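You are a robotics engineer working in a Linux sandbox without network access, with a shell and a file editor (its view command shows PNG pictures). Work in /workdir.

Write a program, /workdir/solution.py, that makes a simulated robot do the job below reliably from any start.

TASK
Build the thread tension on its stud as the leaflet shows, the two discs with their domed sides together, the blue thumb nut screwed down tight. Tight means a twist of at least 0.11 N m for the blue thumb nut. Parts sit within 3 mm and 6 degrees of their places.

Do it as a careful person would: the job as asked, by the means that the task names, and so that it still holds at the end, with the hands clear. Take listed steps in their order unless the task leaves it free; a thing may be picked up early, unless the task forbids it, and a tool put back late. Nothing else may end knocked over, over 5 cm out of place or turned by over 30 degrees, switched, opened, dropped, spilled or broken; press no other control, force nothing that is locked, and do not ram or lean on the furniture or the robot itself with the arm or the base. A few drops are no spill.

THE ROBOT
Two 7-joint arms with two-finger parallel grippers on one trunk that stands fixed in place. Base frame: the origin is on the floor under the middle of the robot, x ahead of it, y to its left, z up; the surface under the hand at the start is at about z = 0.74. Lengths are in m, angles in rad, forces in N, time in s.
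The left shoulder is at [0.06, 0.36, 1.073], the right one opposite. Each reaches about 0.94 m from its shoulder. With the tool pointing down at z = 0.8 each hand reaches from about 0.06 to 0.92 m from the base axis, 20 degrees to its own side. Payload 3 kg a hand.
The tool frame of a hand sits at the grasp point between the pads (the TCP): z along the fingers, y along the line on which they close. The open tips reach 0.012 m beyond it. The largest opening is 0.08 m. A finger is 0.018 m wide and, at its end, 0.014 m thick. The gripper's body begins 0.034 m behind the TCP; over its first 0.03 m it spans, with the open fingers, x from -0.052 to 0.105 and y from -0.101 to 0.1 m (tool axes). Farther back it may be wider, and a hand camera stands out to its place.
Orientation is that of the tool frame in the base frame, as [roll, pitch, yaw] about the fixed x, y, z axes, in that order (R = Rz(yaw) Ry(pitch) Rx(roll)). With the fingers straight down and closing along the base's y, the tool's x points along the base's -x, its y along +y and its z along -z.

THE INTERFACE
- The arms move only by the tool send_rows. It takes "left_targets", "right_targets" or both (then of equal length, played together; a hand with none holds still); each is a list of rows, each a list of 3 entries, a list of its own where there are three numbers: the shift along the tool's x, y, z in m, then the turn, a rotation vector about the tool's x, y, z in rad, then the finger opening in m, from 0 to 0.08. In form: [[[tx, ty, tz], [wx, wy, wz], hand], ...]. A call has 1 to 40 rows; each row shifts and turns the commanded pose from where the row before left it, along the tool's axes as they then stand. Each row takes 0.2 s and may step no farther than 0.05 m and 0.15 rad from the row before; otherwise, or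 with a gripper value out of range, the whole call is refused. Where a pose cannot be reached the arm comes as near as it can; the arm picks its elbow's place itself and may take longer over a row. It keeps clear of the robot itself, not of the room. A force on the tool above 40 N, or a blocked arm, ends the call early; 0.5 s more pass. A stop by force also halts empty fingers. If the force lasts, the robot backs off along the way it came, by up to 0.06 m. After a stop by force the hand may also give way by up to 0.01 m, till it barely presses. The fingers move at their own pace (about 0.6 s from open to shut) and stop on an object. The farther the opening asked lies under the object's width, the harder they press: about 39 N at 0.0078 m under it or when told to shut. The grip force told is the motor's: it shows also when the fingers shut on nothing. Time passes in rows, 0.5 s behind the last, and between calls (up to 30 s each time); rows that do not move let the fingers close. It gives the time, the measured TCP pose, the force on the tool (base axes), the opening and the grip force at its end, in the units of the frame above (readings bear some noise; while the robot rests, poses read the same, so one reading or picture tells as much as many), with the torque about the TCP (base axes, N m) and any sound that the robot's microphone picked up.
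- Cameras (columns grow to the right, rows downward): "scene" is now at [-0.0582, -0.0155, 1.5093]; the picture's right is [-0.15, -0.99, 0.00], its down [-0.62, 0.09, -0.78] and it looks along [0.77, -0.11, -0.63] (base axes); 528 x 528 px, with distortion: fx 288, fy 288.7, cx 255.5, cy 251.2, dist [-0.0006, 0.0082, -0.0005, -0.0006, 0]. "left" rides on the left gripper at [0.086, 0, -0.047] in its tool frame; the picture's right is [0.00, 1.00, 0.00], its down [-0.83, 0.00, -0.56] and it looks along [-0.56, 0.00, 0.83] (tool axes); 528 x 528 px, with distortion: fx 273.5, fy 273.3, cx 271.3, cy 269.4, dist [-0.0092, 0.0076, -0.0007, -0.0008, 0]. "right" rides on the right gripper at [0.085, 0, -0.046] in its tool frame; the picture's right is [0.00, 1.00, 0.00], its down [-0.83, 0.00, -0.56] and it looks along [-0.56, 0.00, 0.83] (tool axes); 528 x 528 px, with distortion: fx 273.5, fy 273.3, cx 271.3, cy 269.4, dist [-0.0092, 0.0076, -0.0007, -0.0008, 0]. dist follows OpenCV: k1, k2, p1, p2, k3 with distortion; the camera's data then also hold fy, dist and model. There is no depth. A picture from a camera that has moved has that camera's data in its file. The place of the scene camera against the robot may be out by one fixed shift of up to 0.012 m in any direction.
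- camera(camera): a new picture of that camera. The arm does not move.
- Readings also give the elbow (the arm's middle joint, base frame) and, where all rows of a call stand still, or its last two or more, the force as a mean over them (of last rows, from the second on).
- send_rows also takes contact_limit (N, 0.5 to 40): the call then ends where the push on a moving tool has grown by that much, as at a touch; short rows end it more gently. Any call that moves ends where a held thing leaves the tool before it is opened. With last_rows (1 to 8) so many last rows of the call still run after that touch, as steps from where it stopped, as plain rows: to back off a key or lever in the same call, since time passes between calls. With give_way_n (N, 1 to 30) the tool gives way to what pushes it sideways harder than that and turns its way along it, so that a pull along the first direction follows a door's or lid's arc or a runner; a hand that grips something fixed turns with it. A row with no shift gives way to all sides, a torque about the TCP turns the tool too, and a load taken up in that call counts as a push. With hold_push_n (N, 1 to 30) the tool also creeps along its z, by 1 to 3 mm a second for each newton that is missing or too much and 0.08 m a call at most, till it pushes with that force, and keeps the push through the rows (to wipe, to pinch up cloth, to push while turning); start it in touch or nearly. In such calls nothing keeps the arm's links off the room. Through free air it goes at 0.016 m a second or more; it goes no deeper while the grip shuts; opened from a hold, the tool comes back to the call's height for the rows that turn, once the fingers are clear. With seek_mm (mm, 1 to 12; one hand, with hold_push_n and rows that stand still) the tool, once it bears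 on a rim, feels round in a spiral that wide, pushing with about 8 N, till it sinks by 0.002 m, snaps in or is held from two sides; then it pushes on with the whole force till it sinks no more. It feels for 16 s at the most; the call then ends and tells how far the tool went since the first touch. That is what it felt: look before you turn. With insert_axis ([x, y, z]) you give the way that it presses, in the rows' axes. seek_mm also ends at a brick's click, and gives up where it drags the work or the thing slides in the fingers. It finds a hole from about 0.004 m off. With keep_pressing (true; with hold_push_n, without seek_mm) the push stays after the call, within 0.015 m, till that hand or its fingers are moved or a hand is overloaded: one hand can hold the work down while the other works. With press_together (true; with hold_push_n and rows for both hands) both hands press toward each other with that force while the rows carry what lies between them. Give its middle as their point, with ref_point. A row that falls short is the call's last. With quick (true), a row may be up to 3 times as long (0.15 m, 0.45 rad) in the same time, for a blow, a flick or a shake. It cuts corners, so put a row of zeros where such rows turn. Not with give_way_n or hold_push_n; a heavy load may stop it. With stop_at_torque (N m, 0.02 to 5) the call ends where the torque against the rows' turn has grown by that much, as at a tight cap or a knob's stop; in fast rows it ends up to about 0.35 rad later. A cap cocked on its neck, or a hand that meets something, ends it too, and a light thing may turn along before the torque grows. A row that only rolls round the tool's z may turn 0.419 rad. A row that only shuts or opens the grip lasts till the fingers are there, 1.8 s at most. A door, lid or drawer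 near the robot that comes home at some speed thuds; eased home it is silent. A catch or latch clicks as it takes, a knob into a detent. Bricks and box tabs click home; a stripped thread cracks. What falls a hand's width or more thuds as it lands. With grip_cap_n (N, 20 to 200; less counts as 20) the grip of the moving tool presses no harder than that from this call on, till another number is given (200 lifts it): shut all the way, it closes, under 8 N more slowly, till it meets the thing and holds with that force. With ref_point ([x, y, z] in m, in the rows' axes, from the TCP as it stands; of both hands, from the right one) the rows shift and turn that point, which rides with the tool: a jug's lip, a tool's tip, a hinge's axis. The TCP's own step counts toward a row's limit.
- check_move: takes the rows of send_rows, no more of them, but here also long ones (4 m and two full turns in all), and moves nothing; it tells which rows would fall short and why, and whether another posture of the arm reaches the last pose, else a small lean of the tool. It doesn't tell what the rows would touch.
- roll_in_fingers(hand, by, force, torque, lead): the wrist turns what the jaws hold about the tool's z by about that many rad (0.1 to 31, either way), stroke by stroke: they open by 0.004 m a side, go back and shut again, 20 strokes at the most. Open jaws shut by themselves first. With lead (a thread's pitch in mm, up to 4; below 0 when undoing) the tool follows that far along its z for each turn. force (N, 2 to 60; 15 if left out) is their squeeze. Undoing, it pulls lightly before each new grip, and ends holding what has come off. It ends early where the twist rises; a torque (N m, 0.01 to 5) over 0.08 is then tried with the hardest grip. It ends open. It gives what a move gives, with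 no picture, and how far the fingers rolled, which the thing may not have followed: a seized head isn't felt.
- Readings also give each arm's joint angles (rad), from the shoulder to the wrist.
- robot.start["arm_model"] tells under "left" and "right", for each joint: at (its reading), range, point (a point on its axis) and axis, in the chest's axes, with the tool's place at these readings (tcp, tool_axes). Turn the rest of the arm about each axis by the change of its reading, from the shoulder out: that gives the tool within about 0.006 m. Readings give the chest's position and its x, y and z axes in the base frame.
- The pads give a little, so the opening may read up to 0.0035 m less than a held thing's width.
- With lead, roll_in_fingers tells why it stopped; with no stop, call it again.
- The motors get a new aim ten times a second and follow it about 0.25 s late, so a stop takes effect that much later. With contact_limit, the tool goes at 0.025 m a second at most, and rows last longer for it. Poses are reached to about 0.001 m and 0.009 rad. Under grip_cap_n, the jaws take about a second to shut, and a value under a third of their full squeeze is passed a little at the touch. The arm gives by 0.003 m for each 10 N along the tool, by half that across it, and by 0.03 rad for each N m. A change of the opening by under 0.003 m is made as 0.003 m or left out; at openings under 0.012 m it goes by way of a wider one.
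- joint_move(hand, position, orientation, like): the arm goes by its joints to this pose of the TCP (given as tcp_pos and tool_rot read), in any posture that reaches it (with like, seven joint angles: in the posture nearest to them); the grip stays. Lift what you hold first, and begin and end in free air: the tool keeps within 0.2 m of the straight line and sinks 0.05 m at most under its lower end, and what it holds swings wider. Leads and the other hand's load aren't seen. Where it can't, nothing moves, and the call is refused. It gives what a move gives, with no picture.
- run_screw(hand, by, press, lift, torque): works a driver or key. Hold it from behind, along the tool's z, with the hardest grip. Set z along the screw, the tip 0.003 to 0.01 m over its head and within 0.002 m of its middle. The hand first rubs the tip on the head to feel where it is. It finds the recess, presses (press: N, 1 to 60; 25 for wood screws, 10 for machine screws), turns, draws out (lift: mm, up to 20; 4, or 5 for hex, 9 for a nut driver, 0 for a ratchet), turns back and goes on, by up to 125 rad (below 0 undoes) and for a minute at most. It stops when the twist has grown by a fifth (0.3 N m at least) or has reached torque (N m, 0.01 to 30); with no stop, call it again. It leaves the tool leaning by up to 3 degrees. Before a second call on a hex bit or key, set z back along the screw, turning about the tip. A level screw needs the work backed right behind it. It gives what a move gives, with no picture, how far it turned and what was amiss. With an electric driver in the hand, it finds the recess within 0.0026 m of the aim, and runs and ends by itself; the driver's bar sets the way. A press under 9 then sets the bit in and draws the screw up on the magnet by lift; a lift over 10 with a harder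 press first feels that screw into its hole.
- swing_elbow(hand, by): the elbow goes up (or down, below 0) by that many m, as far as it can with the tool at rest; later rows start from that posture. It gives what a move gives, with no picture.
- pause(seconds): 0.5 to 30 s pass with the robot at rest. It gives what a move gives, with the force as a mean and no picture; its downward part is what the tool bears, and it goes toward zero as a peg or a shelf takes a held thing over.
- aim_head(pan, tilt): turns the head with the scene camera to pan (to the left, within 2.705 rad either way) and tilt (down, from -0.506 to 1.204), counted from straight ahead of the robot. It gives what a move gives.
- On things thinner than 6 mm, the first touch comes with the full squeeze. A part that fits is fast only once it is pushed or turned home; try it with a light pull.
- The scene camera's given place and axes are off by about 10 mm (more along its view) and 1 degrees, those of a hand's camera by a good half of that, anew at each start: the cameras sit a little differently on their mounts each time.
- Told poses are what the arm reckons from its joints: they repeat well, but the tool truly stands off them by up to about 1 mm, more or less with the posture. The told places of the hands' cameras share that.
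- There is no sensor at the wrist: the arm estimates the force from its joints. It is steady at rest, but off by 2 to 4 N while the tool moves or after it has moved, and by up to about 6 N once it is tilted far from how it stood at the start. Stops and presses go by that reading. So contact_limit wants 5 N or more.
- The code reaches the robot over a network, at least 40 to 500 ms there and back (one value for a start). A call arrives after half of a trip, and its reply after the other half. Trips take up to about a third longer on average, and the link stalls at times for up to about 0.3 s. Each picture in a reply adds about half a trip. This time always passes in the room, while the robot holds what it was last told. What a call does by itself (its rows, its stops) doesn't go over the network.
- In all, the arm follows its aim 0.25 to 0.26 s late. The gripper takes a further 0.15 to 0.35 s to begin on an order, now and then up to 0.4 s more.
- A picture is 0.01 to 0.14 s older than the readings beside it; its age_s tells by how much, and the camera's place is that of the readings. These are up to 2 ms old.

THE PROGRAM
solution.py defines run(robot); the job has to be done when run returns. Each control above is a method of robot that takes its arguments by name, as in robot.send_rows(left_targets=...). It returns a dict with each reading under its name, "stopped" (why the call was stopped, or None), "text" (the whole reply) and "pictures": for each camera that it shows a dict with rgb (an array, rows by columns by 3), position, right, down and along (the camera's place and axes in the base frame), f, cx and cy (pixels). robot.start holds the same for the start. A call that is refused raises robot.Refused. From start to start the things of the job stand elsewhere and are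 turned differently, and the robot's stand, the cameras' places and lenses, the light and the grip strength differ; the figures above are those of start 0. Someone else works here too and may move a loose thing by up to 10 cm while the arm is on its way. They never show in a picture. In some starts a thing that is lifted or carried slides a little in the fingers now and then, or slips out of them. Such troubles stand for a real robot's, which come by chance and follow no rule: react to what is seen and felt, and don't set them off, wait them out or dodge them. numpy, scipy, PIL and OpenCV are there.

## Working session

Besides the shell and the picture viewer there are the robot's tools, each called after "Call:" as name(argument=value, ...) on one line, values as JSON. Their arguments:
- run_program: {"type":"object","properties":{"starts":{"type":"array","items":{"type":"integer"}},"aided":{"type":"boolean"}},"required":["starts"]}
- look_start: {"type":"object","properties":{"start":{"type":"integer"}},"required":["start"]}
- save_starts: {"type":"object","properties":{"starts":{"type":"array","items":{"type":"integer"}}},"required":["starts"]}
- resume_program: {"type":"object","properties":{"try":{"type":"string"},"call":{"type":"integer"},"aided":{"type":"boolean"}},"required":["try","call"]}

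Start 0 reads:
time: 0.0
left_tcp_pos: [0.5272, 0.1336, 1.1187]
left_tool_rot: [-3.141, 0.0, 3.142]
left_force: [0.0, 0.0, 0.0]
left_torque: [0.0, 0.0, 0.0]
left_width: 0.08
left_gripper_force: 0.0
left_joint angles: [0.361, -0.119, 0.086, 2.08, 0.01, 1.178, 0.443]
left_elbow: [0.099, 0.338, 1.396]
right_tcp_pos: [0.4477, -0.388, 1.0758]
right_tool_rot: [3.141, 0.0, -3.141]
right_force: [0.0, 0.0, 0.0]
right_torque: [0.0, 0.0, 0.0]
right_width: 0.08
right_gripper_force: 0.1
right_joint angles: [-0.073, -0.494, 0.0, 2.553, 0.0, 1.082, -0.072]
right_elbow: [-0.0169, -0.3541, 1.39]
chest position: [0.0001, 0.0001, 1.073]
chest axes: [[1.0, 0.0, 0.0], [0.0, 1.0, 0.0], [0.0, 0.0, 1.0]]
head pan, tilt: [-0.147, 0.675]
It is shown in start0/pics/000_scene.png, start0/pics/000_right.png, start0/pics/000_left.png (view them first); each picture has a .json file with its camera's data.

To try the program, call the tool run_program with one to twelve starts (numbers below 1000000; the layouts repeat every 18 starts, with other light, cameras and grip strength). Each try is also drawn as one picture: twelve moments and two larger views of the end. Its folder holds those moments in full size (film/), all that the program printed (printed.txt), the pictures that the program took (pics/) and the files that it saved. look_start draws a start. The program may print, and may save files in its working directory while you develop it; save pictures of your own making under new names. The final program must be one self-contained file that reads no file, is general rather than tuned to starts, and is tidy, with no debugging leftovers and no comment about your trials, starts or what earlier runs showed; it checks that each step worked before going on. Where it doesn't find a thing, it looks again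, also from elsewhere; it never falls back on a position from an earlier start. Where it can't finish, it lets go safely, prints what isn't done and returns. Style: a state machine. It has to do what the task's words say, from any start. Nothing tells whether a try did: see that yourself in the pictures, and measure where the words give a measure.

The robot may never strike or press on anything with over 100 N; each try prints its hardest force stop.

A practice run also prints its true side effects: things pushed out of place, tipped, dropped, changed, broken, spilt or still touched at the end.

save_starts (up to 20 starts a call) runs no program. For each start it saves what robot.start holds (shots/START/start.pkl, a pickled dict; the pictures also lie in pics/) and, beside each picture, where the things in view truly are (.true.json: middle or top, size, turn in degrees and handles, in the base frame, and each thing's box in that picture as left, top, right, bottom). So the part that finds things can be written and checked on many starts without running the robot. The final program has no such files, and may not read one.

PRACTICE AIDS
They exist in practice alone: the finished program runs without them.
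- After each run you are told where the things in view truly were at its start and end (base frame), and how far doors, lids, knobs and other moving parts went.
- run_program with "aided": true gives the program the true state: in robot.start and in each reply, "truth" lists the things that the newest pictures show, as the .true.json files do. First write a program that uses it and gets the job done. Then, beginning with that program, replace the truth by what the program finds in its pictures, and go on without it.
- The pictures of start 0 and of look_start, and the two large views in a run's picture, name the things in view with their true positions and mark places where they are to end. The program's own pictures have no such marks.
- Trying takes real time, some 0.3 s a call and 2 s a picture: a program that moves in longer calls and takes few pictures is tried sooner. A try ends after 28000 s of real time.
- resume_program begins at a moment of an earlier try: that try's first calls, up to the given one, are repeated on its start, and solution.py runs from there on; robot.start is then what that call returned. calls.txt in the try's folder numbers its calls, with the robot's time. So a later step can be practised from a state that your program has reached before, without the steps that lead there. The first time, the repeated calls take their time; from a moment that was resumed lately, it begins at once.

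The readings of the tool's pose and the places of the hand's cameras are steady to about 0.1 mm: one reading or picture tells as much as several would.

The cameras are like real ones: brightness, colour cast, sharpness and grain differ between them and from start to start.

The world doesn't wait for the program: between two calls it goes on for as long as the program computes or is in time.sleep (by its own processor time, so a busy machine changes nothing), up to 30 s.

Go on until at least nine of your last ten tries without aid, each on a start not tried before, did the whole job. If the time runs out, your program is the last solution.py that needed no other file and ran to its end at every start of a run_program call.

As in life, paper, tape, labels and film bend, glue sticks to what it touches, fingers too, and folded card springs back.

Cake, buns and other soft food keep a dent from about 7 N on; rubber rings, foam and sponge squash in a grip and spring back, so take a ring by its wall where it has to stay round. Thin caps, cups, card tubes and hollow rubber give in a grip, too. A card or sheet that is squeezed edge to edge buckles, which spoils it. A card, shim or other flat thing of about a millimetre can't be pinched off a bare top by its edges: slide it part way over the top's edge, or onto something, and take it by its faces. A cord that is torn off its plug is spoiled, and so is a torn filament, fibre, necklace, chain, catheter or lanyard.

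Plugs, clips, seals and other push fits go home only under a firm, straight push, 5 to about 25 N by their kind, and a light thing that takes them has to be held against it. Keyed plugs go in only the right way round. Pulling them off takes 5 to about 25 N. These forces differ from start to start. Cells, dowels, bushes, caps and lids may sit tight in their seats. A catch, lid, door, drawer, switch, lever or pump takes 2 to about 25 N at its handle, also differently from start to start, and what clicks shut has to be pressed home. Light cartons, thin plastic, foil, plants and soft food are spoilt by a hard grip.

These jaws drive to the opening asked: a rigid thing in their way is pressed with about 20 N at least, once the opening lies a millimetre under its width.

```bash
cd /workdir; ls -laR . | head -50; cat start0/pics/*.json
```

```text
.:
total 16
drwxr-xr-x  4 agent agent 4096 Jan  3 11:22 .
drwxr-xr-x 22 root  root  4096 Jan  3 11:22 ..
drwxr-xr-x  2 agent agent 4096 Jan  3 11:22 pics
drwxr-xr-x  3 agent agent 4096 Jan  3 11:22 start0

./pics:
total 8
drwxr-xr-x 2 agent agent 4096 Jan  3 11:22 .
drwxr-xr-x 4 agent agent 4096 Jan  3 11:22 ..

./start0:
total 12
drwxr-xr-x 3 agent agent 4096 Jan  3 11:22 .
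drwxr-xr-x 4 agent agent 4096 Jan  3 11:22 ..
drwxr-xr-x 2 agent agent 4096 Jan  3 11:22 pics

./start0/pics:
total 1016
drwxr-xr-x 2 agent agent   4096 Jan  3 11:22 .
drwxr-xr-x 3 agent agent   4096 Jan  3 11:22 ..
-rw-r--r-- 1 agent agent    272 Jan  1  1970 000_left.json
-rw-r--r-- 1 agent agent 369729 Jan  1  1970 000_left.png
-rw-r--r-- 1 agent agent    275 Jan  1  1970 000_right.json
-rw-r--r-- 1 agent agent 314590 Jan  1  1970 000_right.png
-rw-r--r-- 1 agent agent    280 Jan  1  1970 000_scene.json
-rw-r--r-- 1 agent agent 330807 Jan  1  1970 000_scene.png
{"position": [0.4412, 0.1334, 1.1653], "right": [0.0006, 1.0, -0.001], "down": [0.8282, 0.0, 0.5604], "along": [0.5604, -0.0012, -0.8282], "f": 273.5, "cx": 271.3, "cy": 269.4, "fy": 273.3, "dist": [-0.0092, 0.0076, -0.0007, -0.0008, 0], "model": "radial", "age_s": 0.044}{"position": [0.363, -0.3876, 1.1215], "right": [0.0006, 1.0, -0.0011], "down": [0.8279, 0.0001, 0.5608], "along": [0.5608, -0.0013, -0.828], "f": 273.5, "cx": 271.3, "cy": 269.4, "fy": 273.3, "dist": [-0.0092, 0.0076, -0.0007, -0.0008, 0], "model": "radial", "age_s": 0.033}{"position": [-0.0582, -0.0155, 1.5093], "right": [-0.1455, -0.9894, 0.0], "down": [-0.6185, 0.091, -0.7805], "along": [0.7722, -0.1136, -0.6252], "f": 288.0, "cx": 255.5, "cy": 251.2, "fy": 288.7, "dist": [-0.0006, 0.0082, -0.0005, -0.0006, 0], "model": "radial", "age_s": 0.039}
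```

View /workdir/start0/pics/000_scene.png

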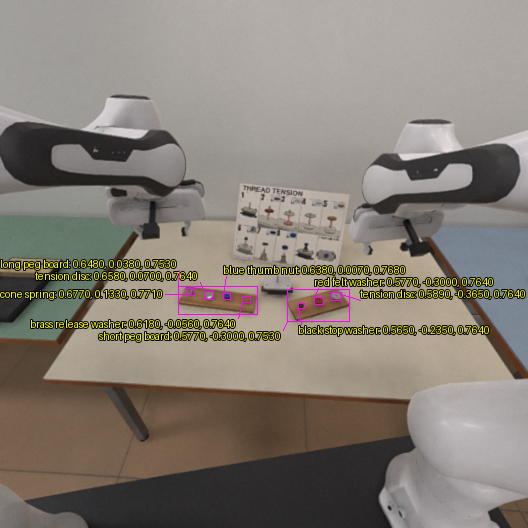

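View /workdir/start0/pics/000_right.png

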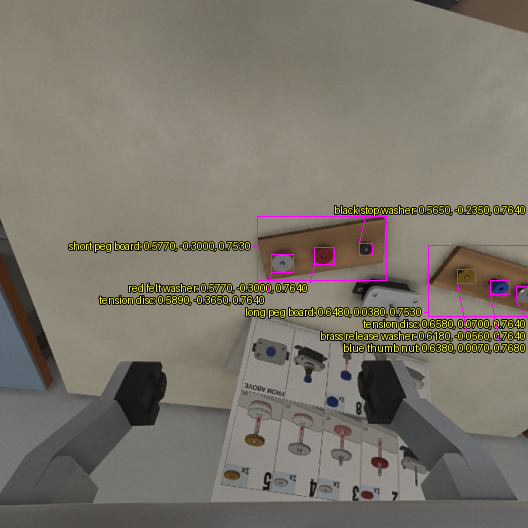

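View /workdir/start0/pics/000_left.png

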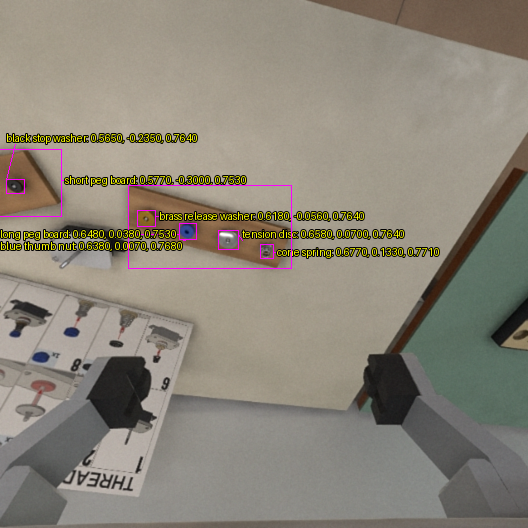

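Call:
save_starts(starts=[0,1,2,3,4,5,6,7,8,9,10,11,12,13,14,15,16,17])

```text
shots/0: start.pkl, pics/000_scene.true.json, pics/000_right.true.json, pics/000_left.true.json
shots/1: start.pkl, pics/000_scene.true.json, pics/000_right.true.json, pics/000_left.true.json
shots/2: start.pkl, pics/000_scene.true.json, pics/000_right.true.json, pics/000_left.true.json
shots/3: start.pkl, pics/000_scene.true.json, pics/000_right.true.json, pics/000_left.true.json
shots/4: start.pkl, pics/000_scene.true.json, pics/000_right.true.json, pics/000_left.true.json
shots/5: start.pkl, pics/000_scene.true.json, pics/000_right.true.json, pics/000_left.true.json
shots/6: start.pkl, pics/000_scene.true.json, pics/000_right.true.json, pics/000_left.true.json
shots/7: start.pkl, pics/000_scene.true.json, pics/000_right.true.json, pics/000_left.true.json
shots/8: start.pkl, pics/000_scene.true.json, pics/000_right.true.json, pics/000_left.true.json
shots/9: start.pkl, pics/000_scene.true.json, pics/000_right.true.json, pics/000_left.true.json
shots/10: start.pkl, pics/000_scene.true.json, pics/000_right.true.json, pics/000_left.true.json
shots/11: start.pkl, pics/000_scene.true.json, pics/000_right.true.json, pics/000_left.true.json
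shots/12: start.pkl, pics/000_scene.true.json, pics/000_right.true.json, pics/000_left.true.json
shots/13: start.pkl, pics/000_scene.true.json, pics/000_right.true.json, pics/000_left.true.json
shots/14: start.pkl, pics/000_scene.true.json, pics/000_right.true.json, pics/000_left.true.json
shots/15: start.pkl, pics/000_scene.true.json, pics/000_right.true.json, pics/000_left.true.json
shots/16: start.pkl, pics/000_scene.true.json, pics/000_right.true.json, pics/000_left.true.json
shots/17: start.pkl, pics/000_scene.true.json, pics/000_right.true.json, pics/000_left.true.json
```

```bash
cd /workdir; ls -R shots | head -40; nproc; free -g; python3 -c "import cv2, scipy, numpy; print(cv2.__version__, scipy.__version__, numpy.__version__)"; pip list 2>/dev/null
```

```text
shots:
0
1
10
11
12
13
14
15
16
17
2
3
4
5
6
7
8
9

shots/0:
pics
start.pkl

shots/0/pics:
000_left.json
000_left.png
000_left.true.json
000_right.json
000_right.png
000_right.true.json
000_scene.json
000_scene.png
000_scene.true.json

shots/1:
pics
start.pkl

shots/1/pics:
2
               total        used        free      shared  buff/cache   available
Mem:               3           0           3           0           0           3
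Swap:              0           0           0
4.12.0 1.16.1 2.3.5
```

```bash
cd /workdir; cat shots/0/pics/000_scene.true.json; echo; python3 -c "
import pickle
d=pickle.load(open('shots/0/start.pkl','rb'))
for k,v in d.items():
    if k=='pictures':
        for c,p in v.items(): print(c,{a:(b if a!='rgb' else b.shape) for a,b in p.items()})
    else: print(k,repr(v))
"
```

```text
{"time_s": 0.0, "things": [{"name": "red felt washer", "centre": [0.577, -0.3, 0.764], "size": [0.03, 0.03, 0.004], "yaw": -79.0, "tilt": 0, "foot_top_z": [0.762, 0.766], "box": [314, 297, 323, 304]}, {"name": "tension disc", "centre": [0.658, 0.07, 0.764], "size": [0.034, 0.034, 0.004], "yaw": -107.0, "tilt": 0, "foot_top_z": [0.762, 0.766], "box": [204, 291, 213, 299]}, {"name": "tension disc", "centre": [0.589, -0.365, 0.764], "size": [0.034, 0.034, 0.004], "yaw": -79.0, "tilt": 180, "foot_top_z": [0.762, 0.766], "box": [331, 292, 341, 300]}, {"name": "brass release washer", "centre": [0.618, -0.056, 0.764], "size": [0.027, 0.027, 0.004], "yaw": -107.0, "tilt": 0, "foot_top_z": [0.762, 0.766], "box": [242, 296, 250, 302]}, {"name": "cone spring", "centre": [0.677, 0.133, 0.771], "size": [0.023, 0.023, 0.018], "yaw": -107.0, "tilt": 0, "foot_top_z": [0.762, 0.78], "box": [187, 288, 194, 295]}, {"name": "black stop washer", "centre": [0.565, -0.235, 0.764], "size": [0.02, 0.02, 0.004], "yaw": -79.0, "tilt": 0, "foot_top_z": [0.762, 0.766], "box": [298, 303, 304, 308]}, {"name": "blue thumb nut", "centre": [0.638, 0.007, 0.768], "size": [0.024, 0.024, 0.012], "yaw": -107.0, "tilt": 0, "foot_top_z": [0.762, 0.774], "box": [223, 293, 230, 299]}, {"name": "short peg board", "centre": [0.577, -0.3, 0.753], "size": [0.198, 0.08, 0.027], "yaw": -79.0, "tilt": 0, "foot_top_z": [0.74, 0.767], "box":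 [287, 289, 349, 321]}, {"name": "long peg board", "centre": [0.648, 0.038, 0.753], "size": [0.264, 0.08, 0.027], "yaw": -107.0, "tilt": 0, "foot_top_z": [0.74, 0.767], "box": [178, 286, 257, 314]}]}
stopped None
text 'time: 0.0\nleft_tcp_pos: [0.5272, 0.1336, 1.1187]\nleft_tool_rot: [-3.141, 0.0, 3.142]\nleft_force: [0.0, 0.0, 0.0]\nleft_torque: [0.0, 0.0, 0.0]\nleft_width: 0.08\nleft_gripper_force: 0.0\nleft_joint angles: [0.361, -0.119, 0.086, 2.08, 0.01, 1.178, 0.443]\nleft_elbow: [0.099, 0.338, 1.396]\nright_tcp_pos: [0.4477, -0.388, 1.0758]\nright_tool_rot: [3.141, 0.0, -3.141]\nright_force: [0.0, 0.0, 0.0]\nright_torque: [0.0, 0.0, 0.0]\nright_width: 0.08\nright_gripper_force: 0.1\nright_joint angles: [-0.073, -0.494, 0.0, 2.553, 0.0, 1.082, -0.072]\nright_elbow: [-0.0169, -0.3541, 1.39]\nchest position: [0.0001, 0.0001, 1.073]\nchest axes: [[1.0, 0.0, 0.0], [0.0, 1.0, 0.0], [0.0, 0.0, 1.0]]\nhead pan, tilt: [-0.147, 0.675]'
time 0.0
left_tcp_pos [0.5272, 0.1336, 1.1187]
left_tool_rot [-3.141, 0.0, 3.142]
left_force [0.0, 0.0, 0.0]
left_torque [0.0, 0.0, 0.0]
left_width 0.08
left_gripper_force 0.0
left_joint angles [0.361, -0.119, 0.086, 2.08, 0.01, 1.178, 0.443]
left_elbow [0.099, 0.338, 1.396]
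right_tcp_pos [0.4477, -0.388, 1.0758]
right_tool_rot [3.141, 0.0, -3.141]
right_force [0.0, 0.0, 0.0]
right_torque [0.0, 0.0, 0.0]
right_width 0.08
right_gripper_force 0.1
right_joint angles [-0.073, -0.494, 0.0, 2.553, 0.0, 1.082, -0.072]
right_elbow [-0.0169, -0.3541, 1.39]
chest position [0.0001, 0.0001, 1.073]
chest axes [[1.0, 0.0, 0.0], [0.0, 1.0, 0.0], [0.0, 0.0, 1.0]]
head pan, tilt [-0.147, 0.675]
scene {'position': array([-0.0582, -0.0155,  1.5093]), 'right': array([-0.1455, -0.9894,  0.    ]), 'down': array([-0.6185,  0.091 , -0.7805]), 'along': array([ 0.7722, -0.1136, -0.6252]), 'f': 288.0, 'cx': 255.5, 'cy': 251.2, 'fy': 288.7, 'dist': array([-0.0006,  0.0082, -0.0005, -0.0006,  0.    ]), 'model': 'radial', 'age_s': 0.039, 'rgb': (528, 528, 3)}
right {'position': array([ 0.363 , -0.3876,  1.1215]), 'right': array([ 6.0e-04,  1.0e+00, -1.1e-03]), 'down': array([8.279e-01, 1.000e-04, 5.608e-01]), 'along': array([ 0.5608, -0.0013, -0.828 ]), 'f': 273.5, 'cx': 271.3, 'cy': 269.4, 'fy': 273.3, 'dist': array([-0.0092,  0.0076, -0.0007, -0.0008,  0.    ]), 'model': 'radial', 'age_s': 0.033, 'rgb': (528, 528, 3)}
left {'position': array([0.4412, 0.1334, 1.1653]), 'right': array([ 6.e-04,  1.e+00, -1.e-03]), 'down': array([0.8282, 0.    , 0.5604]), 'along': array([ 0.5604, -0.0012, -0.8282]), 'f': 273.5, 'cx': 271.3, 'cy': 269.4, 'fy': 273.3, 'dist': array([-0.0092,  0.0076, -0.0007, -0.0008,  0.    ]), 'model': 'radial', 'age_s': 0.044, 'rgb': (528, 528, 3)}
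arm_model {'left': {'at': [0.36181, -0.11798, 0.08535, 2.08078, 0.01082, 1.17862, 0.44244], 'range': [[-2.86234, 2.86234], [-1.72788, 1.72788], [-2.86234, 2.86234], [0.10472, 3.03687], [-2.86234, 2.86234], [-0.57596, 3.12414], [-3.64774, 2.07694]], 'point': [[0.06, 0.36, 0.0], [0.06, 0.36, 0.0], [0.0252, 0.3732, 0.3138], [0.0991, 0.3377, 0.3235], [0.4479, 0.1715, 0.2529], [0.4479, 0.1715, 0.2529], [0.5274, 0.1338, 0.1458]], 'axis': [[0.0, 0.0, -1.0], [0.354, 0.9353, 0.0], [0.11, -0.0416, -0.9931], [0.4319, 0.9019, 0.01], [-0.835, 0.3956, 0.3824], [0.4281, 0.9037, 0.0], [0.0002, -0.0001, 1.0]], 'slides': [False, False, False, False, False, False, False], 'tcp': [0.5273, 0.1338, 0.0458], 'tool_axes': [[-1.0, -0.0001, 0.0002], [-0.0001, 1.0, 0.0001], [-0.0002, 0.0001, -1.0]]}, 'right': {'at': [-0.07278, -0.49375, 0.0007, 2.55342, 0.00017, 1.08176, -0.07208], 'range': [[-2.86234, 2.86234], [-1.72788, 1.72788], [-2.86234, 2.86234], [0.10472, 3.03687], [-2.86234, 2.86234], [-0.57596, 3.12414], [-3.64774, 2.07694]], 'point': [[0.06, -0.36, 0.0], [0.06, -0.36, 0.0], [-0.0894, -0.3491, 0.2783], [-0.0169, -0.3543, 0.3174], [0.3599, -0.3816, 0.2099], [0.3599, -0.3816, 0.2099], [0.4477, -0.388, 0.1029]], 'axis': [[0.0, 0.0, 1.0], [0.0727, 0.9974, 0.0], [-0.4727, 0.0344, 0.8806], [0.072, 0.9974, -0.0003], [0.8806, -0.0638, -0.4695], [0.0722, 0.9974, -0.0001], [0.0003, -0.0001, -1.0]], 'slides': [False, False, False, False, False, False, False], 'tcp': [0.4477, -0.388, 0.0029], 'tool_axes': [[-1.0, 0.0001, -0.0003], [0.0001, 1.0, -0.0001], [0.0003, -0.0001, -1.0]]}}
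```

```bash
cd /workdir; python3 -c "
import json
for s in range(18):
    t=json.load(open(f'shots/{s}/pics/000_scene.true.json'))
    print(s)
    for o in (t if isinstance(t,list) else t['things']):
        print('   ',{k:v for k,v in o.items() if k!='box'})
" | cut -c1-200 | head -120
```

```text
0
    {'name': 'red felt washer', 'centre': [0.577, -0.3, 0.764], 'size': [0.03, 0.03, 0.004], 'yaw': -79.0, 'tilt': 0, 'foot_top_z': [0.762, 0.766]}
    {'name': 'tension disc', 'centre': [0.658, 0.07, 0.764], 'size': [0.034, 0.034, 0.004], 'yaw': -107.0, 'tilt': 0, 'foot_top_z': [0.762, 0.766]}
    {'name': 'tension disc', 'centre': [0.589, -0.365, 0.764], 'size': [0.034, 0.034, 0.004], 'yaw': -79.0, 'tilt': 180, 'foot_top_z': [0.762, 0.766]}
    {'name': 'brass release washer', 'centre': [0.618, -0.056, 0.764], 'size': [0.027, 0.027, 0.004], 'yaw': -107.0, 'tilt': 0, 'foot_top_z': [0.762, 0.766]}
    {'name': 'cone spring', 'centre': [0.677, 0.133, 0.771], 'size': [0.023, 0.023, 0.018], 'yaw': -107.0, 'tilt': 0, 'foot_top_z': [0.762, 0.78]}
    {'name': 'black stop washer', 'centre': [0.565, -0.235, 0.764], 'size': [0.02, 0.02, 0.004], 'yaw': -79.0, 'tilt': 0, 'foot_top_z': [0.762, 0.766]}
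    {'name': 'blue thumb nut', 'centre': [0.638, 0.007, 0.768], 'size': [0.024, 0.024, 0.012], 'yaw': -107.0, 'tilt': 0, 'foot_top_z': [0.762, 0.774]}
    {'name': 'short peg board', 'centre': [0.577, -0.3, 0.753], 'size': [0.198, 0.08, 0.027], 'yaw': -79.0, 'tilt': 0, 'foot_top_z': [0.74, 0.767]}
    {'name': 'long peg board', 'centre': [0.648, 0.038, 0.753], 'size': [0.264, 0.08, 0.027], 'yaw': -107.0, 'tilt': 0, 'foot_top_z': [0.74, 0.767]}
1
    {'name': 'red felt washer', 'centre': [0.71, -0.095, 0.764], 'size': [0.03, 0.03, 0.004], 'yaw': -55.0, 'tilt': 0, 'foot_top_z': [0.762, 0.766]}
    {'name': 'tension disc', 'centre': [0.743, 0.371, 0.764], 'size': [0.034, 0.034, 0.004], 'yaw': -91.0, 'tilt': 0, 'foot_top_z': [0.762, 0.766]}
    {'name': 'tension disc', 'centre': [0.748, -0.149, 0.764], 'size': [0.034, 0.034, 0.004], 'yaw': -55.0, 'tilt': 180, 'foot_top_z': [0.762, 0.766]}
    {'name': 'brass release washer', 'centre': [0.741, 0.239, 0.764], 'size': [0.027, 0.027, 0.004], 'yaw': -91.0, 'tilt': 0, 'foot_top_z': [0.762, 0.766]}
    {'name': 'cone spring', 'centre': [0.743, 0.437, 0.771], 'size': [0.023, 0.023, 0.018], 'yaw': -91.0, 'tilt': 0, 'foot_top_z': [0.762, 0.78]}
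    {'name': 'black stop washer', 'centre': [0.673, -0.041, 0.764], 'size': [0.02, 0.02, 0.004], 'yaw': -55.0, 'tilt': 0, 'foot_top_z': [0.762, 0.766]}
    {'name': 'blue thumb nut', 'centre': [0.742, 0.305, 0.768], 'size': [0.024, 0.024, 0.012], 'yaw': -91.0, 'tilt': 0, 'foot_top_z': [0.762, 0.774]}
    {'name': 'long peg board', 'centre': [0.742, 0.338, 0.753], 'size': [0.264, 0.08, 0.027], 'yaw': -91.0, 'tilt': 0, 'foot_top_z': [0.74, 0.767]}
    {'name': 'short peg board', 'centre': [0.71, -0.095, 0.753], 'size': [0.198, 0.08, 0.027], 'yaw': -55.0, 'tilt': 0, 'foot_top_z': [0.74, 0.767]}
2
    {'name': 'red felt washer', 'centre': [0.638, -0.244, 0.764], 'size': [0.03, 0.03, 0.004], 'yaw': -82.0, 'tilt': 0, 'foot_top_z': [0.762, 0.766]}
    {'name': 'tension disc', 'centre': [0.634, 0.211, 0.764], 'size': [0.034, 0.034, 0.004], 'yaw': -82.0, 'tilt': 0, 'foot_top_z': [0.762, 0.766]}
    {'name': 'tension disc', 'centre': [0.648, -0.309, 0.764], 'size': [0.034, 0.034, 0.004], 'yaw': -82.0, 'tilt': 180, 'foot_top_z': [0.762, 0.766]}
    {'name': 'brass release washer', 'centre': [0.652, 0.08, 0.764], 'size': [0.027, 0.027, 0.004], 'yaw': -82.0, 'tilt': 0, 'foot_top_z': [0.762, 0.766]}
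    {'name': 'cone spring', 'centre': [0.625, 0.276, 0.771], 'size': [0.023, 0.023, 0.018], 'yaw': -82.0, 'tilt': 0, 'foot_top_z': [0.762, 0.78]}
    {'name': 'black stop washer', 'centre': [0.629, -0.178, 0.764], 'size': [0.02, 0.02, 0.004], 'yaw': -82.0, 'tilt': 0, 'foot_top_z': [0.762, 0.766]}
    {'name': 'blue thumb nut', 'centre': [0.643, 0.146, 0.768], 'size': [0.024, 0.024, 0.012], 'yaw': -82.0, 'tilt': 0, 'foot_top_z': [0.762, 0.774]}
    {'name': 'short peg board', 'centre': [0.638, -0.244, 0.753], 'size': [0.198, 0.08, 0.027], 'yaw': -82.0, 'tilt': 0, 'foot_top_z': [0.74, 0.767]}
    {'name': 'long peg board', 'centre': [0.639, 0.178, 0.753], 'size': [0.264, 0.08, 0.027], 'yaw': -82.0, 'tilt': 0, 'foot_top_z': [0.74, 0.767]}
    {'name': 'leaflet', 'centre': [0.881, -0.138, 0.873], 'size': [0.42, 0.193, 0.265], 'yaw': -77.0, 'tilt': 0, 'foot_top_z': [0.74, 1.005]}
3
    {'name': 'red felt washer', 'centre': [0.558, -0.084, 0.764], 'size': [0.03, 0.03, 0.004], 'yaw': -66.0, 'tilt': 0, 'foot_top_z': [0.762, 0.766]}
    {'name': 'tension disc', 'centre': [0.542, 0.255, 0.764], 'size': [0.034, 0.034, 0.004], 'yaw': -109.0, 'tilt': 0, 'foot_top_z': [0.762, 0.766]}
    {'name': 'tension disc', 'centre': [0.584, -0.144, 0.764], 'size': [0.034, 0.034, 0.004], 'yaw': -66.0, 'tilt': 180, 'foot_top_z': [0.762, 0.766]}
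    {'name': 'brass release washer', 'centre': [0.499, 0.13, 0.764], 'size': [0.027, 0.027, 0.004], 'yaw': -109.0, 'tilt': 0, 'foot_top_z': [0.762, 0.766]}
    {'name': 'cone spring', 'centre': [0.564, 0.317, 0.771], 'size': [0.023, 0.023, 0.018], 'yaw': -109.0, 'tilt': 0, 'foot_top_z': [0.762, 0.78]}
    {'name': 'black stop washer', 'centre': [0.531, -0.023, 0.764], 'size': [0.02, 0.02, 0.004], 'yaw': -66.0, 'tilt': 0, 'foot_top_z': [0.762, 0.766]}
    {'name': 'blue thumb nut', 'centre': [0.521, 0.192, 0.768], 'size': [0.024, 0.024, 0.012], 'yaw': -109.0, 'tilt': 0, 'foot_top_z': [0.762, 0.774]}
    {'name': 'short peg board', 'centre': [0.558, -0.084, 0.753], 'size': [0.198, 0.08, 0.027], 'yaw': -66.0, 'tilt': 0, 'foot_top_z': [0.74, 0.767]}
    {'name': 'long peg board', 'centre': [0.532, 0.223, 0.753], 'size': [0.264, 0.08, 0.027], 'yaw': -109.0, 'tilt': 0, 'foot_top_z': [0.74, 0.767]}
    {'name': 'leaflet', 'centre': [0.865, 0.039, 0.873], 'size': [0.42, 0.193, 0.265], 'yaw': -84.0, 'tilt': 0, 'foot_top_z': [0.74, 1.005]}
4
    {'name': 'red felt washer', 'centre': [0.603, -0.196, 0.764], 'size': [0.03, 0.03, 0.004], 'yaw': -90.0, 'tilt': 0, 'foot_top_z': [0.762, 0.766]}
    {'name': 'tension disc', 'centre': [0.66, 0.201, 0.764], 'size': [0.034, 0.034, 0.004], 'yaw': -122.0, 'tilt': 0, 'foot_top_z': [0.762, 0.766]}
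    {'name': 'tension disc', 'centre': [0.603, -0.262, 0.764], 'size': [0.034, 0.034, 0.004], 'yaw': -90.0, 'tilt': 180, 'foot_top_z': [0.762, 0.766]}
    {'name': 'brass release washer', 'centre': [0.59, 0.09, 0.764], 'size': [0.027, 0.027, 0.004], 'yaw': -122.0, 'tilt': 0, 'foot_top_z': [0.762, 0.766]}
    {'name': 'cone spring', 'centre': [0.696, 0.257, 0.771], 'size': [0.023, 0.023, 0.018], 'yaw': -122.0, 'tilt': 0, 'foot_top_z': [0.762, 0.78]}
    {'name': 'black stop washer', 'centre': [0.602, -0.13, 0.764], 'size': [0.02, 0.02, 0.004], 'yaw': -90.0, 'tilt': 0, 'foot_top_z': [0.762, 0.766]}
    {'name': 'blue thumb nut', 'centre': [0.625, 0.145, 0.768], 'size': [0.024, 0.024, 0.012], 'yaw': -122.0, 'tilt': 0, 'foot_top_z': [0.762, 0.774]}
    {'name': 'short peg board', 'centre': [0.603, -0.196, 0.753], 'size': [0.198, 0.08, 0.027], 'yaw': -90.0, 'tilt': 0, 'foot_top_z': [0.74, 0.767]}
    {'name': 'long peg board', 'centre': [0.643, 0.173, 0.753], 'size': [0.264, 0.08, 0.027], 'yaw': -122.0, 'tilt': 0, 'foot_top_z': [0.74, 0.767]}
    {'name': 'leaflet', 'centre': [0.886, -0.177, 0.873], 'size': [0.42, 0.193, 0.265], 'yaw': -94.0, 'tilt': 0, 'foot_top_z': [0.74, 1.005]}
5
    {'name': 'red felt washer', 'centre': [0.564, -0.343, 0.764], 'size': [0.03, 0.03, 0.004], 'yaw': -126.0, 'tilt': 0, 'foot_top_z': [0.762, 0.766]}
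    {'name': 'tension disc', 'centre': [0.591, 0.046, 0.764], 'size': [0.034, 0.034, 0.004], 'yaw': -79.0, 'tilt': 0, 'foot_top_z': [0.762, 0.766]}
    {'name': 'tension disc', 'centre': [0.525, -0.397, 0.764], 'size': [0.034, 0.034, 0.004], 'yaw': -126.0, 'tilt': 180, 'foot_top_z': [0.762, 0.766]}
    {'name': 'brass release washer', 'centre': [0.617, -0.084, 0.764], 'size': [0.027, 0.027, 0.004], 'yaw': -79.0, 'tilt': 0, 'foot_top_z': [0.762, 0.766]}
    {'name': 'cone spring', 'centre': [0.579, 0.11, 0.771], 'size': [0.023, 0.023, 0.018], 'yaw': -79.0, 'tilt': 0, 'foot_top_z': [0.762, 0.78]}
    {'name': 'black stop washer', 'centre': [0.603, -0.29, 0.764], 'size': [0.02, 0.02, 0.004], 'yaw': -126.0, 'tilt': 0, 'foot_top_z': [0.762, 0.766]}
    {'name': 'blue thumb nut', 'centre': [0.604, -0.019, 0.768], 'size': [0.024, 0.024, 0.012], 'yaw': -79.0, 'tilt': 0, 'foot_top_z': [0.762, 0.774]}
    {'name': 'short peg board', 'centre': [0.564, -0.343, 0.753], 'size': [0.198, 0.08, 0.027], 'yaw': -126.0, 'tilt': 0, 'foot_top_z': [0.74, 0.767]}
    {'name': 'long peg board', 'centre': [0.598, 0.013, 0.753], 'size': [0.264, 0.08, 0.027], 'yaw': -79.0, 'tilt': 0, 'foot_top_z': [0.74, 0.767]}
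    {'name': 'leaflet', 'centre': [0.833, -0.315, 0.873], 'size': [0.42, 0.193, 0.265], 'yaw': -107.0, 'tilt': 0, 'foot_top_z': [0.74, 1.005]}
6
    {'name': 'red felt washer', 'centre': [0.702, -0.216, 0.764], 'size': [0.03, 0.03, 0.004], 'yaw': -60.0, 'tilt': 0, 'foot_top_z': [0.762, 0.766]}
    {'name': 'tension disc', 'centre': [0.645, 0.311, 0.764], 'size': [0.034, 0.034, 0.004], 'yaw': -80.0, 'tilt': 0, 'foot_top_z': [0.762, 0.766]}
    {'name': 'tension disc', 'centre': [0.735, -0.273, 0.764], 'size': [0.034, 0.034, 0.004], 'yaw': -60.0, 'tilt': 180, 'foot_top_z': [0.762, 0.766]}
    {'name': 'brass release washer', 'centre': [0.669, 0.181, 0.764], 'size': [0.027, 0.027, 0.004], 'yaw': -80.0, 'tilt': 0, 'foot_top_z': [0.762, 0.766]}
    {'name': 'cone spring', 'centre': [0.633, 0.376, 0.771], 'size': [0.023, 0.023, 0.018], 'yaw': -80.0, 'tilt': 0, 'foot_top_z': [0.762, 0.78]}
    {'name': 'black stop washer', 'centre': [0.668, -0.159, 0.764], 'size': [0.02, 0.02, 0.004], 'yaw': -60.0, 'tilt': 0, 'foot_top_z': [0.762, 0.766]}
    {'name': 'blue thumb nut', 'centre': [0.657, 0.246, 0.768], 'size': [0.024, 0.024, 0.012], 'yaw': -80.0, 'tilt': 0, 'foot_top_z': [0.762, 0.774]}
    {'name': 'long peg board', 'centre': [0.651, 0.279, 0.753], 'size': [0.264, 0.08, 0.027], 'yaw': -80.0, 'tilt': 0, 'foot_top_z': [0.74, 0.767]}
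    {'name': 'short peg board', 'centre': [0.702, -0.216, 0.753], 'size': [0.198, 0.08, 0.027], 'yaw': -60.0, 'tilt': 0, 'foot_top_z': [0.74, 0.767]}
    {'name': 'leaflet', 'centre': [0.914, 0.006, 0.873], 'size': [0.42, 0.193, 0.265], 'yaw': -93.0, 'tilt': 0, 'foot_top_z': [0.74, 1.005]}
7
    {'name': 'red felt washer', 'centre': [0.775, -0.127, 0.764], 'size': [0.03, 0.03, 0.004], 'yaw': -92.0, 'tilt': 0, 'foot_top_z': [0.762, 0.766]}
    {'name': 'tension disc', 'centre': [0.688, 0.252, 0.764], 'size': [0.034, 0.034, 0.004], 'yaw': -114.0, 'tilt': 0, 'foot_top_z': [0.762, 0.766]}
    {'name': 'tension disc', 'centre': [0.773, -0.193, 0.764], 'size': [0.034, 0.034, 0.004], 'yaw': -92.0, 'tilt': 180, 'foot_top_z': [0.762, 0.766]}
    {'name': 'brass release washer', 'centre': [0.635, 0.131, 0.764], 'size': [0.027, 0.027, 0.004], 'yaw': -114.0, 'tilt': 0, 'foot_top_z': [0.762, 0.766]}
    {'name': 'cone spring', 'centre': [0.714, 0.312, 0.771], 'size': [0.023, 0.023, 0.018], 'yaw': -114.0, 'tilt': 0, 'foot_top_z': [0.762, 0.78]}
    {'name': 'black stop washer', 'centre': [0.778, -0.062, 0.764], 'size': [0.02, 0.02, 0.004], 'yaw': -92.0, 'tilt': 0, 'foot_top_z': [0.762, 0.766]}
    {'name': 'blue thumb nut', 'centre': [0.661, 0.191, 0.768], 'size': [0.024, 0.024, 0.012], 'yaw': -114.0, 'tilt': 0, 'foot_top_z': [0.762, 0.774]}
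    {'name': 'long peg board', 'centre': [0.675, 0.221, 0.753], 'size': [0.264, 0.08, 0.027], 'yaw': -114.0, 'tilt': 0, 'foot_top_z': [0.74, 0.767]}
    {'name': 'short peg board', 'centre': [0.775, -0.127, 0.753], 'size': [0.198, 0.08, 0.027], 'yaw': -92.0, 'tilt': 0, 'foot_top_z': [0.74, 0.767]}
8
    {'name': 'red felt washer', 'centre': [0.71, -0.009, 0.764], 'size': [0.03, 0.03, 0.004], 'yaw': -60.0, 'tilt': 0, 'foot_top_z': [0.762, 0.766]}
    {'name': 'tension disc', 'centre': [0.636, 0.397, 0.764], 'size': [0.034, 0.034, 0.004], 'yaw': -55.0, 'tilt': 0, 'foot_top_z': [0.762, 0.766]}
    {'name': 'tension disc', 'centre': [0.743, -0.066, 0.764], 'size': [0.034, 0.034, 0.004], 'yaw': -60.0, 'tilt': 180, 'foot_top_z': [0.762, 0.766]}
    {'name': 'brass release washer', 'centre': [0.711, 0.289, 0.764], 'size': [0.027, 0.027, 0.004], 'yaw': -55.0, 'tilt': 0, 'foot_top_z': [0.762, 0.766]}
    {'name': 'cone spring', 'centre': [0.599, 0.452, 0.771], 'size': [0.023, 0.023, 0.018], 'yaw': -55.0, 'tilt': 0, 'foot_top_z': [0.762, 0.78]}
    {'name': 'black stop washer', 'centre': [0.677, 0.048, 0.764], 'size': [0.02, 0.02, 0.004], 'yaw': -60.0, 'tilt': 0, 'foot_top_z': [0.762, 0.766]}
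    {'name': 'blue thumb nut', 'centre': [0.674, 0.343, 0.768], 'size': [0.024, 0.024, 0.012], 'yaw': -55.0, 'tilt': 0, 'foot_top_z': [0.762, 0.774]}
    {'name': 'short peg board', 'centre': [0.71, -0.009, 0.753], 'size': [0.198, 0.08, 0.027], 'yaw': -60.0, 'tilt': 0, 'foot_top_z': [0.74, 0.767]}
    {'name': 'long peg board', 'centre': [0.655, 0.37, 0.753], 'size': [0.264, 0.08, 0.027], 'yaw': -55.0, 'tilt': 0, 'foot_top_z': [0.74, 0.767]}
9
    {'name': 'red felt washer', 'centre': [0.695, -0.13, 0.764], 'size': [0.03, 0.03, 0.004], 'yaw': -99.0, 'tilt': 0, 'foot_top_z': [0.762, 0.766]}
    {'name': 'tension disc', 'centre': [0.652, 0.22, 0.764], 'size': [0.034, 0.034, 0.004], 'yaw': -100.0, 'tilt': 0, 'foot_top_z': [0.762, 0.766]}
    {'name': 'tension disc', 'centre': [0.684, -0.195, 0.764], 'size': [0.034, 0.034, 0.004], 'yaw': -99.0, 'tilt': 180, 'foot_top_z': [0.762, 0.766]}
    {'name': 'brass release washer', 'centre': [0.628, 0.09, 0.764], 'size': [0.027, 0.027, 0.004], 'yaw': -100.0, 'tilt': 0, 'foot_top_z': [0.762, 0.766]}
    {'name': 'cone spring', 'centre': [0.664, 0.285, 0.771], 'size': [0.023, 0.023, 0.018], 'yaw': -100.0, 'tilt': 0, 'foot_top_z': [0.762, 0.78]}
    {'name': 'black stop washer', 'centre': [0.705, -0.065, 0.764], 'size': [0.02, 0.02, 0.004], 'yaw': -99.0, 'tilt': 0, 'foot_top_z': [0.762, 0.766]}
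    {'name': 'blue thumb nut', 'centre': [0.64, 0.155, 0.768], 'size': [0.024, 0.024, 0.012], 'yaw': -100.0, 'tilt': 0, 'foot_top_z': [0.762, 0.774]}
    {'name': 'long peg board', 'centre': [0.646, 0.187, 0.753], 'size': [0.264, 0.08, 0.027], 'yaw': -100.0, 'tilt': 0, 'foot_top_z': [0.74, 0.767]}
    {'name': 'short peg board', 'centre': [0.695, -0.13, 0.753], 'size': [0.198, 0.08, 0.027], 'yaw': -99.0, 'tilt': 0, 'foot_top_z': [0.74, 0.767]}
    {'name': 'leaflet', 'centre': [0.898, 0.181, 0.873], 'size': [0.42, 0.193, 0.265], 'yaw': -77.0, 'tilt': 0, 'foot_top_z': [0.74, 1.005]}
10
    {'name': 'red felt washer', 'centre': [0.792, -0.057, 0.764], 'size': [0.03, 0.03, 0.004], 'yaw': -99.0, 'tilt': 0, 'foot_top_z': [0.762, 0.766]}
    {'name': 'tension disc', 'centre': [0.748, 0.444, 0.764], 'size': [0.034, 0.034, 0.004], 'yaw': -76.0, 'tilt': 0, 'foot_top_z': [0.762, 0.766]}
    {'name': 'tension disc', 'centre': [0.782, -0.123, 0.764], 'size': [0.034, 0.034, 0.004], 'yaw': -99.0, 'tilt': 180, 'foot_top_z': [0.762, 0.766]}
    {'name': 'brass release washer', 'centre': [0.779, 0.316, 0.764], 'size': [0.027, 0.027, 0.004], 'yaw': -76.0, 'tilt': 0, 'foot_top_z': [0.762, 0.766]}
    {'name': 'cone spring', 'centre': [0.732, 0.509, 0.771], 'size': [0.023, 0.023, 0.018], 'yaw': -76.0, 'tilt': 0, 'foot_top_z': [0.762, 0.78]}
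    {'name': 'black stop washer', 'centre': [0.802, 0.008, 0.764], 'size': [0.02, 0.02, 0.004], 'yaw': -99.0, 'tilt': 0, 'foot_top_z': [0.762, 0.766]}
    {'name': 'blue thumb nut', 'centre': [0.764, 0.38, 0.768], 'size': [0.024, 0.024, 0.012], 'yaw': -76.0, 'tilt': 0, 'foot_top_z': [0.762, 0.774]}
    {'name': 'long peg board', 'centre': [0.756, 0.412, 0.753], 'size': [0.264, 0.08, 0.027], 'yaw': -76.0, 'tilt': 0, 'foot_top_z': [0.74, 0.767]}
11
    {'name': 'red felt washer', 'centre': [0.579, -0.275, 0.764], 'size': [0.03, 0.03, 0.004], 'yaw': -93.0, 'tilt': 0, 'foot_top_z': [0.762, 0.766]}
    {'name': 'tension disc', 'centre': [0.504, 0.116, 0.764], 'size': [0.034, 0.034, 0.004], 'yaw': -63.0, 'tilt': 0, 'foot_top_z': [0.762, 0.766]}
    {'name': 'tension disc', 'centre': [0.576, -0.341, 0.764], 'size': [0.034, 0.034, 0.004], 'yaw': -93.0, 'tilt': 180, 'foot_top_z': [0.762, 0.766]}
    {'name': 'brass release washer', 'centre': [0.564, -0.002, 0.764], 'size': [0.027, 0.027, 0.004], 'yaw': -63.0, 'tilt': 0, 'foot_top_z': [0.762, 0.766]}
```

```bash
cd /workdir; python3 -c "
import json,glob
for s in range(18):
    names={}
    for c in ['scene','left','right']:
        t=json.load(open(f'shots/{s}/pics/000_{c}.true.json'))
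        for o in t['things']:
            names[(o['name'],tuple(o['centre']))]=o
    print(s, ' | '.join(f\"{k[0][:12]} {k[1][:2]} {o['yaw']:.0f} {o['tilt']}\" for k,o in names.items() if 'board' in k[0] or 'leaf' in k[0] or 'disc' in k[0]))
    print('    ',set(k[0] for k in names)-{'red felt washer','tension disc','brass release washer','cone spring','black stop washer','blue thumb nut','long peg board','short peg board','leaflet'})
"
python3 -c "
from PIL import Image
im=Image.new('RGB',(528*3,528*2))
for i in range(6):
    im.paste(Image.open(f'/workdir/shots/{i}/pics/000_scene.png'),((i%3)*528,(i//3)*528))
im.save('/tmp/m.png')
im=Image.open('/workdir/shots/0/pics/000_right.png').rotate(180).crop((70,0,330,260)).resize((1040,1040),Image.LANCZOS).save('/tmp/l.png')
"
```

```text
0 tension disc (0.658, 0.07) -107 0 | tension disc (0.589, -0.365) -79 180 | short peg bo (0.577, -0.3) -79 0 | long peg boa (0.648, 0.038) -107 0
     set()
1 tension disc (0.743, 0.371) -91 0 | tension disc (0.748, -0.149) -55 180 | long peg boa (0.742, 0.338) -91 0 | short peg bo (0.71, -0.095) -55 0
     set()
2 tension disc (0.634, 0.211) -82 0 | tension disc (0.648, -0.309) -82 180 | short peg bo (0.638, -0.244) -82 0 | long peg boa (0.639, 0.178) -82 0 | leaflet (0.881, -0.138) -77 0
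     set()
3 tension disc (0.542, 0.255) -109 0 | tension disc (0.584, -0.144) -66 180 | short peg bo (0.558, -0.084) -66 0 | long peg boa (0.532, 0.223) -109 0 | leaflet (0.865, 0.039) -84 0
     set()
4 tension disc (0.66, 0.201) -122 0 | tension disc (0.603, -0.262) -90 180 | short peg bo (0.603, -0.196) -90 0 | long peg boa (0.643, 0.173) -122 0 | leaflet (0.886, -0.177) -94 0
     set()
5 tension disc (0.591, 0.046) -79 0 | tension disc (0.525, -0.397) -126 180 | short peg bo (0.564, -0.343) -126 0 | long peg boa (0.598, 0.013) -79 0 | leaflet (0.833, -0.315) -107 0
     set()
6 tension disc (0.645, 0.311) -80 0 | tension disc (0.735, -0.273) -60 180 | long peg boa (0.651, 0.279) -80 0 | short peg bo (0.702, -0.216) -60 0 | leaflet (0.914, 0.006) -93 0
     set()
7 tension disc (0.688, 0.252) -114 0 | tension disc (0.773, -0.193) -92 180 | long peg boa (0.675, 0.221) -114 0 | short peg bo (0.775, -0.127) -92 0
     set()
8 tension disc (0.636, 0.397) -55 0 | tension disc (0.743, -0.066) -60 180 | short peg bo (0.71, -0.009) -60 0 | long peg boa (0.655, 0.37) -55 0
     set()
9 tension disc (0.652, 0.22) -100 0 | tension disc (0.684, -0.195) -99 180 | long peg boa (0.646, 0.187) -100 0 | short peg bo (0.695, -0.13) -99 0 | leaflet (0.898, 0.181) -77 0
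     set()
10 tension disc (0.748, 0.444) -76 0 | tension disc (0.782, -0.123) -99 180 | long peg boa (0.756, 0.412) -76 0
     set()
11 tension disc (0.504, 0.116) -63 0 | tension disc (0.576, -0.341) -93 180 | long peg boa (0.519, 0.086) -63 0 | short peg bo (0.579, -0.275) -93 0 | leaflet (0.814, -0.037) -103 0
     set()
12 tension disc (0.64, 0.449) -113 0 | tension disc (0.724, -0.083) -85 180 | short peg bo (0.719, -0.017) -85 0 | leaflet (0.884, 0.119) -92 0 | long peg boa (0.627, 0.418) -113 0
     set()
13 tension disc (0.594, 0.198) -97 0 | tension disc (0.654, -0.223) -92 180 | long peg boa (0.59, 0.165) -97 0 | short peg bo (0.656, -0.157) -92 0 | leaflet (0.892, 0.005) -83 0
     set()
14 tension disc (0.614, 0.292) -78 0 | tension disc (0.656, -0.197) -110 180 | long peg boa (0.621, 0.26) -78 0 | short peg bo (0.679, -0.135) -110 0
     set()
15 tension disc (0.685, 0.19) -104 0 | tension disc (0.684, -0.326) -100 180 | short peg bo (0.695, -0.26) -100 0 | long peg boa (0.677, 0.158) -104 0
     set()
16 tension disc (0.511, 0.113) -106 0 | tension disc (0.555, -0.316) -100 180 | long peg boa (0.502, 0.081) -106 0 | short peg bo (0.566, -0.251) -100 0 | leaflet (0.834, -0.119) -74 0
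     set()
17 tension disc (0.714, 0.112) -78 0 | tension disc (0.732, -0.311) -61 180 | long peg boa (0.721, 0.08) -78 0 | short peg bo (0.7, -0.254) -61 0
     set()
```

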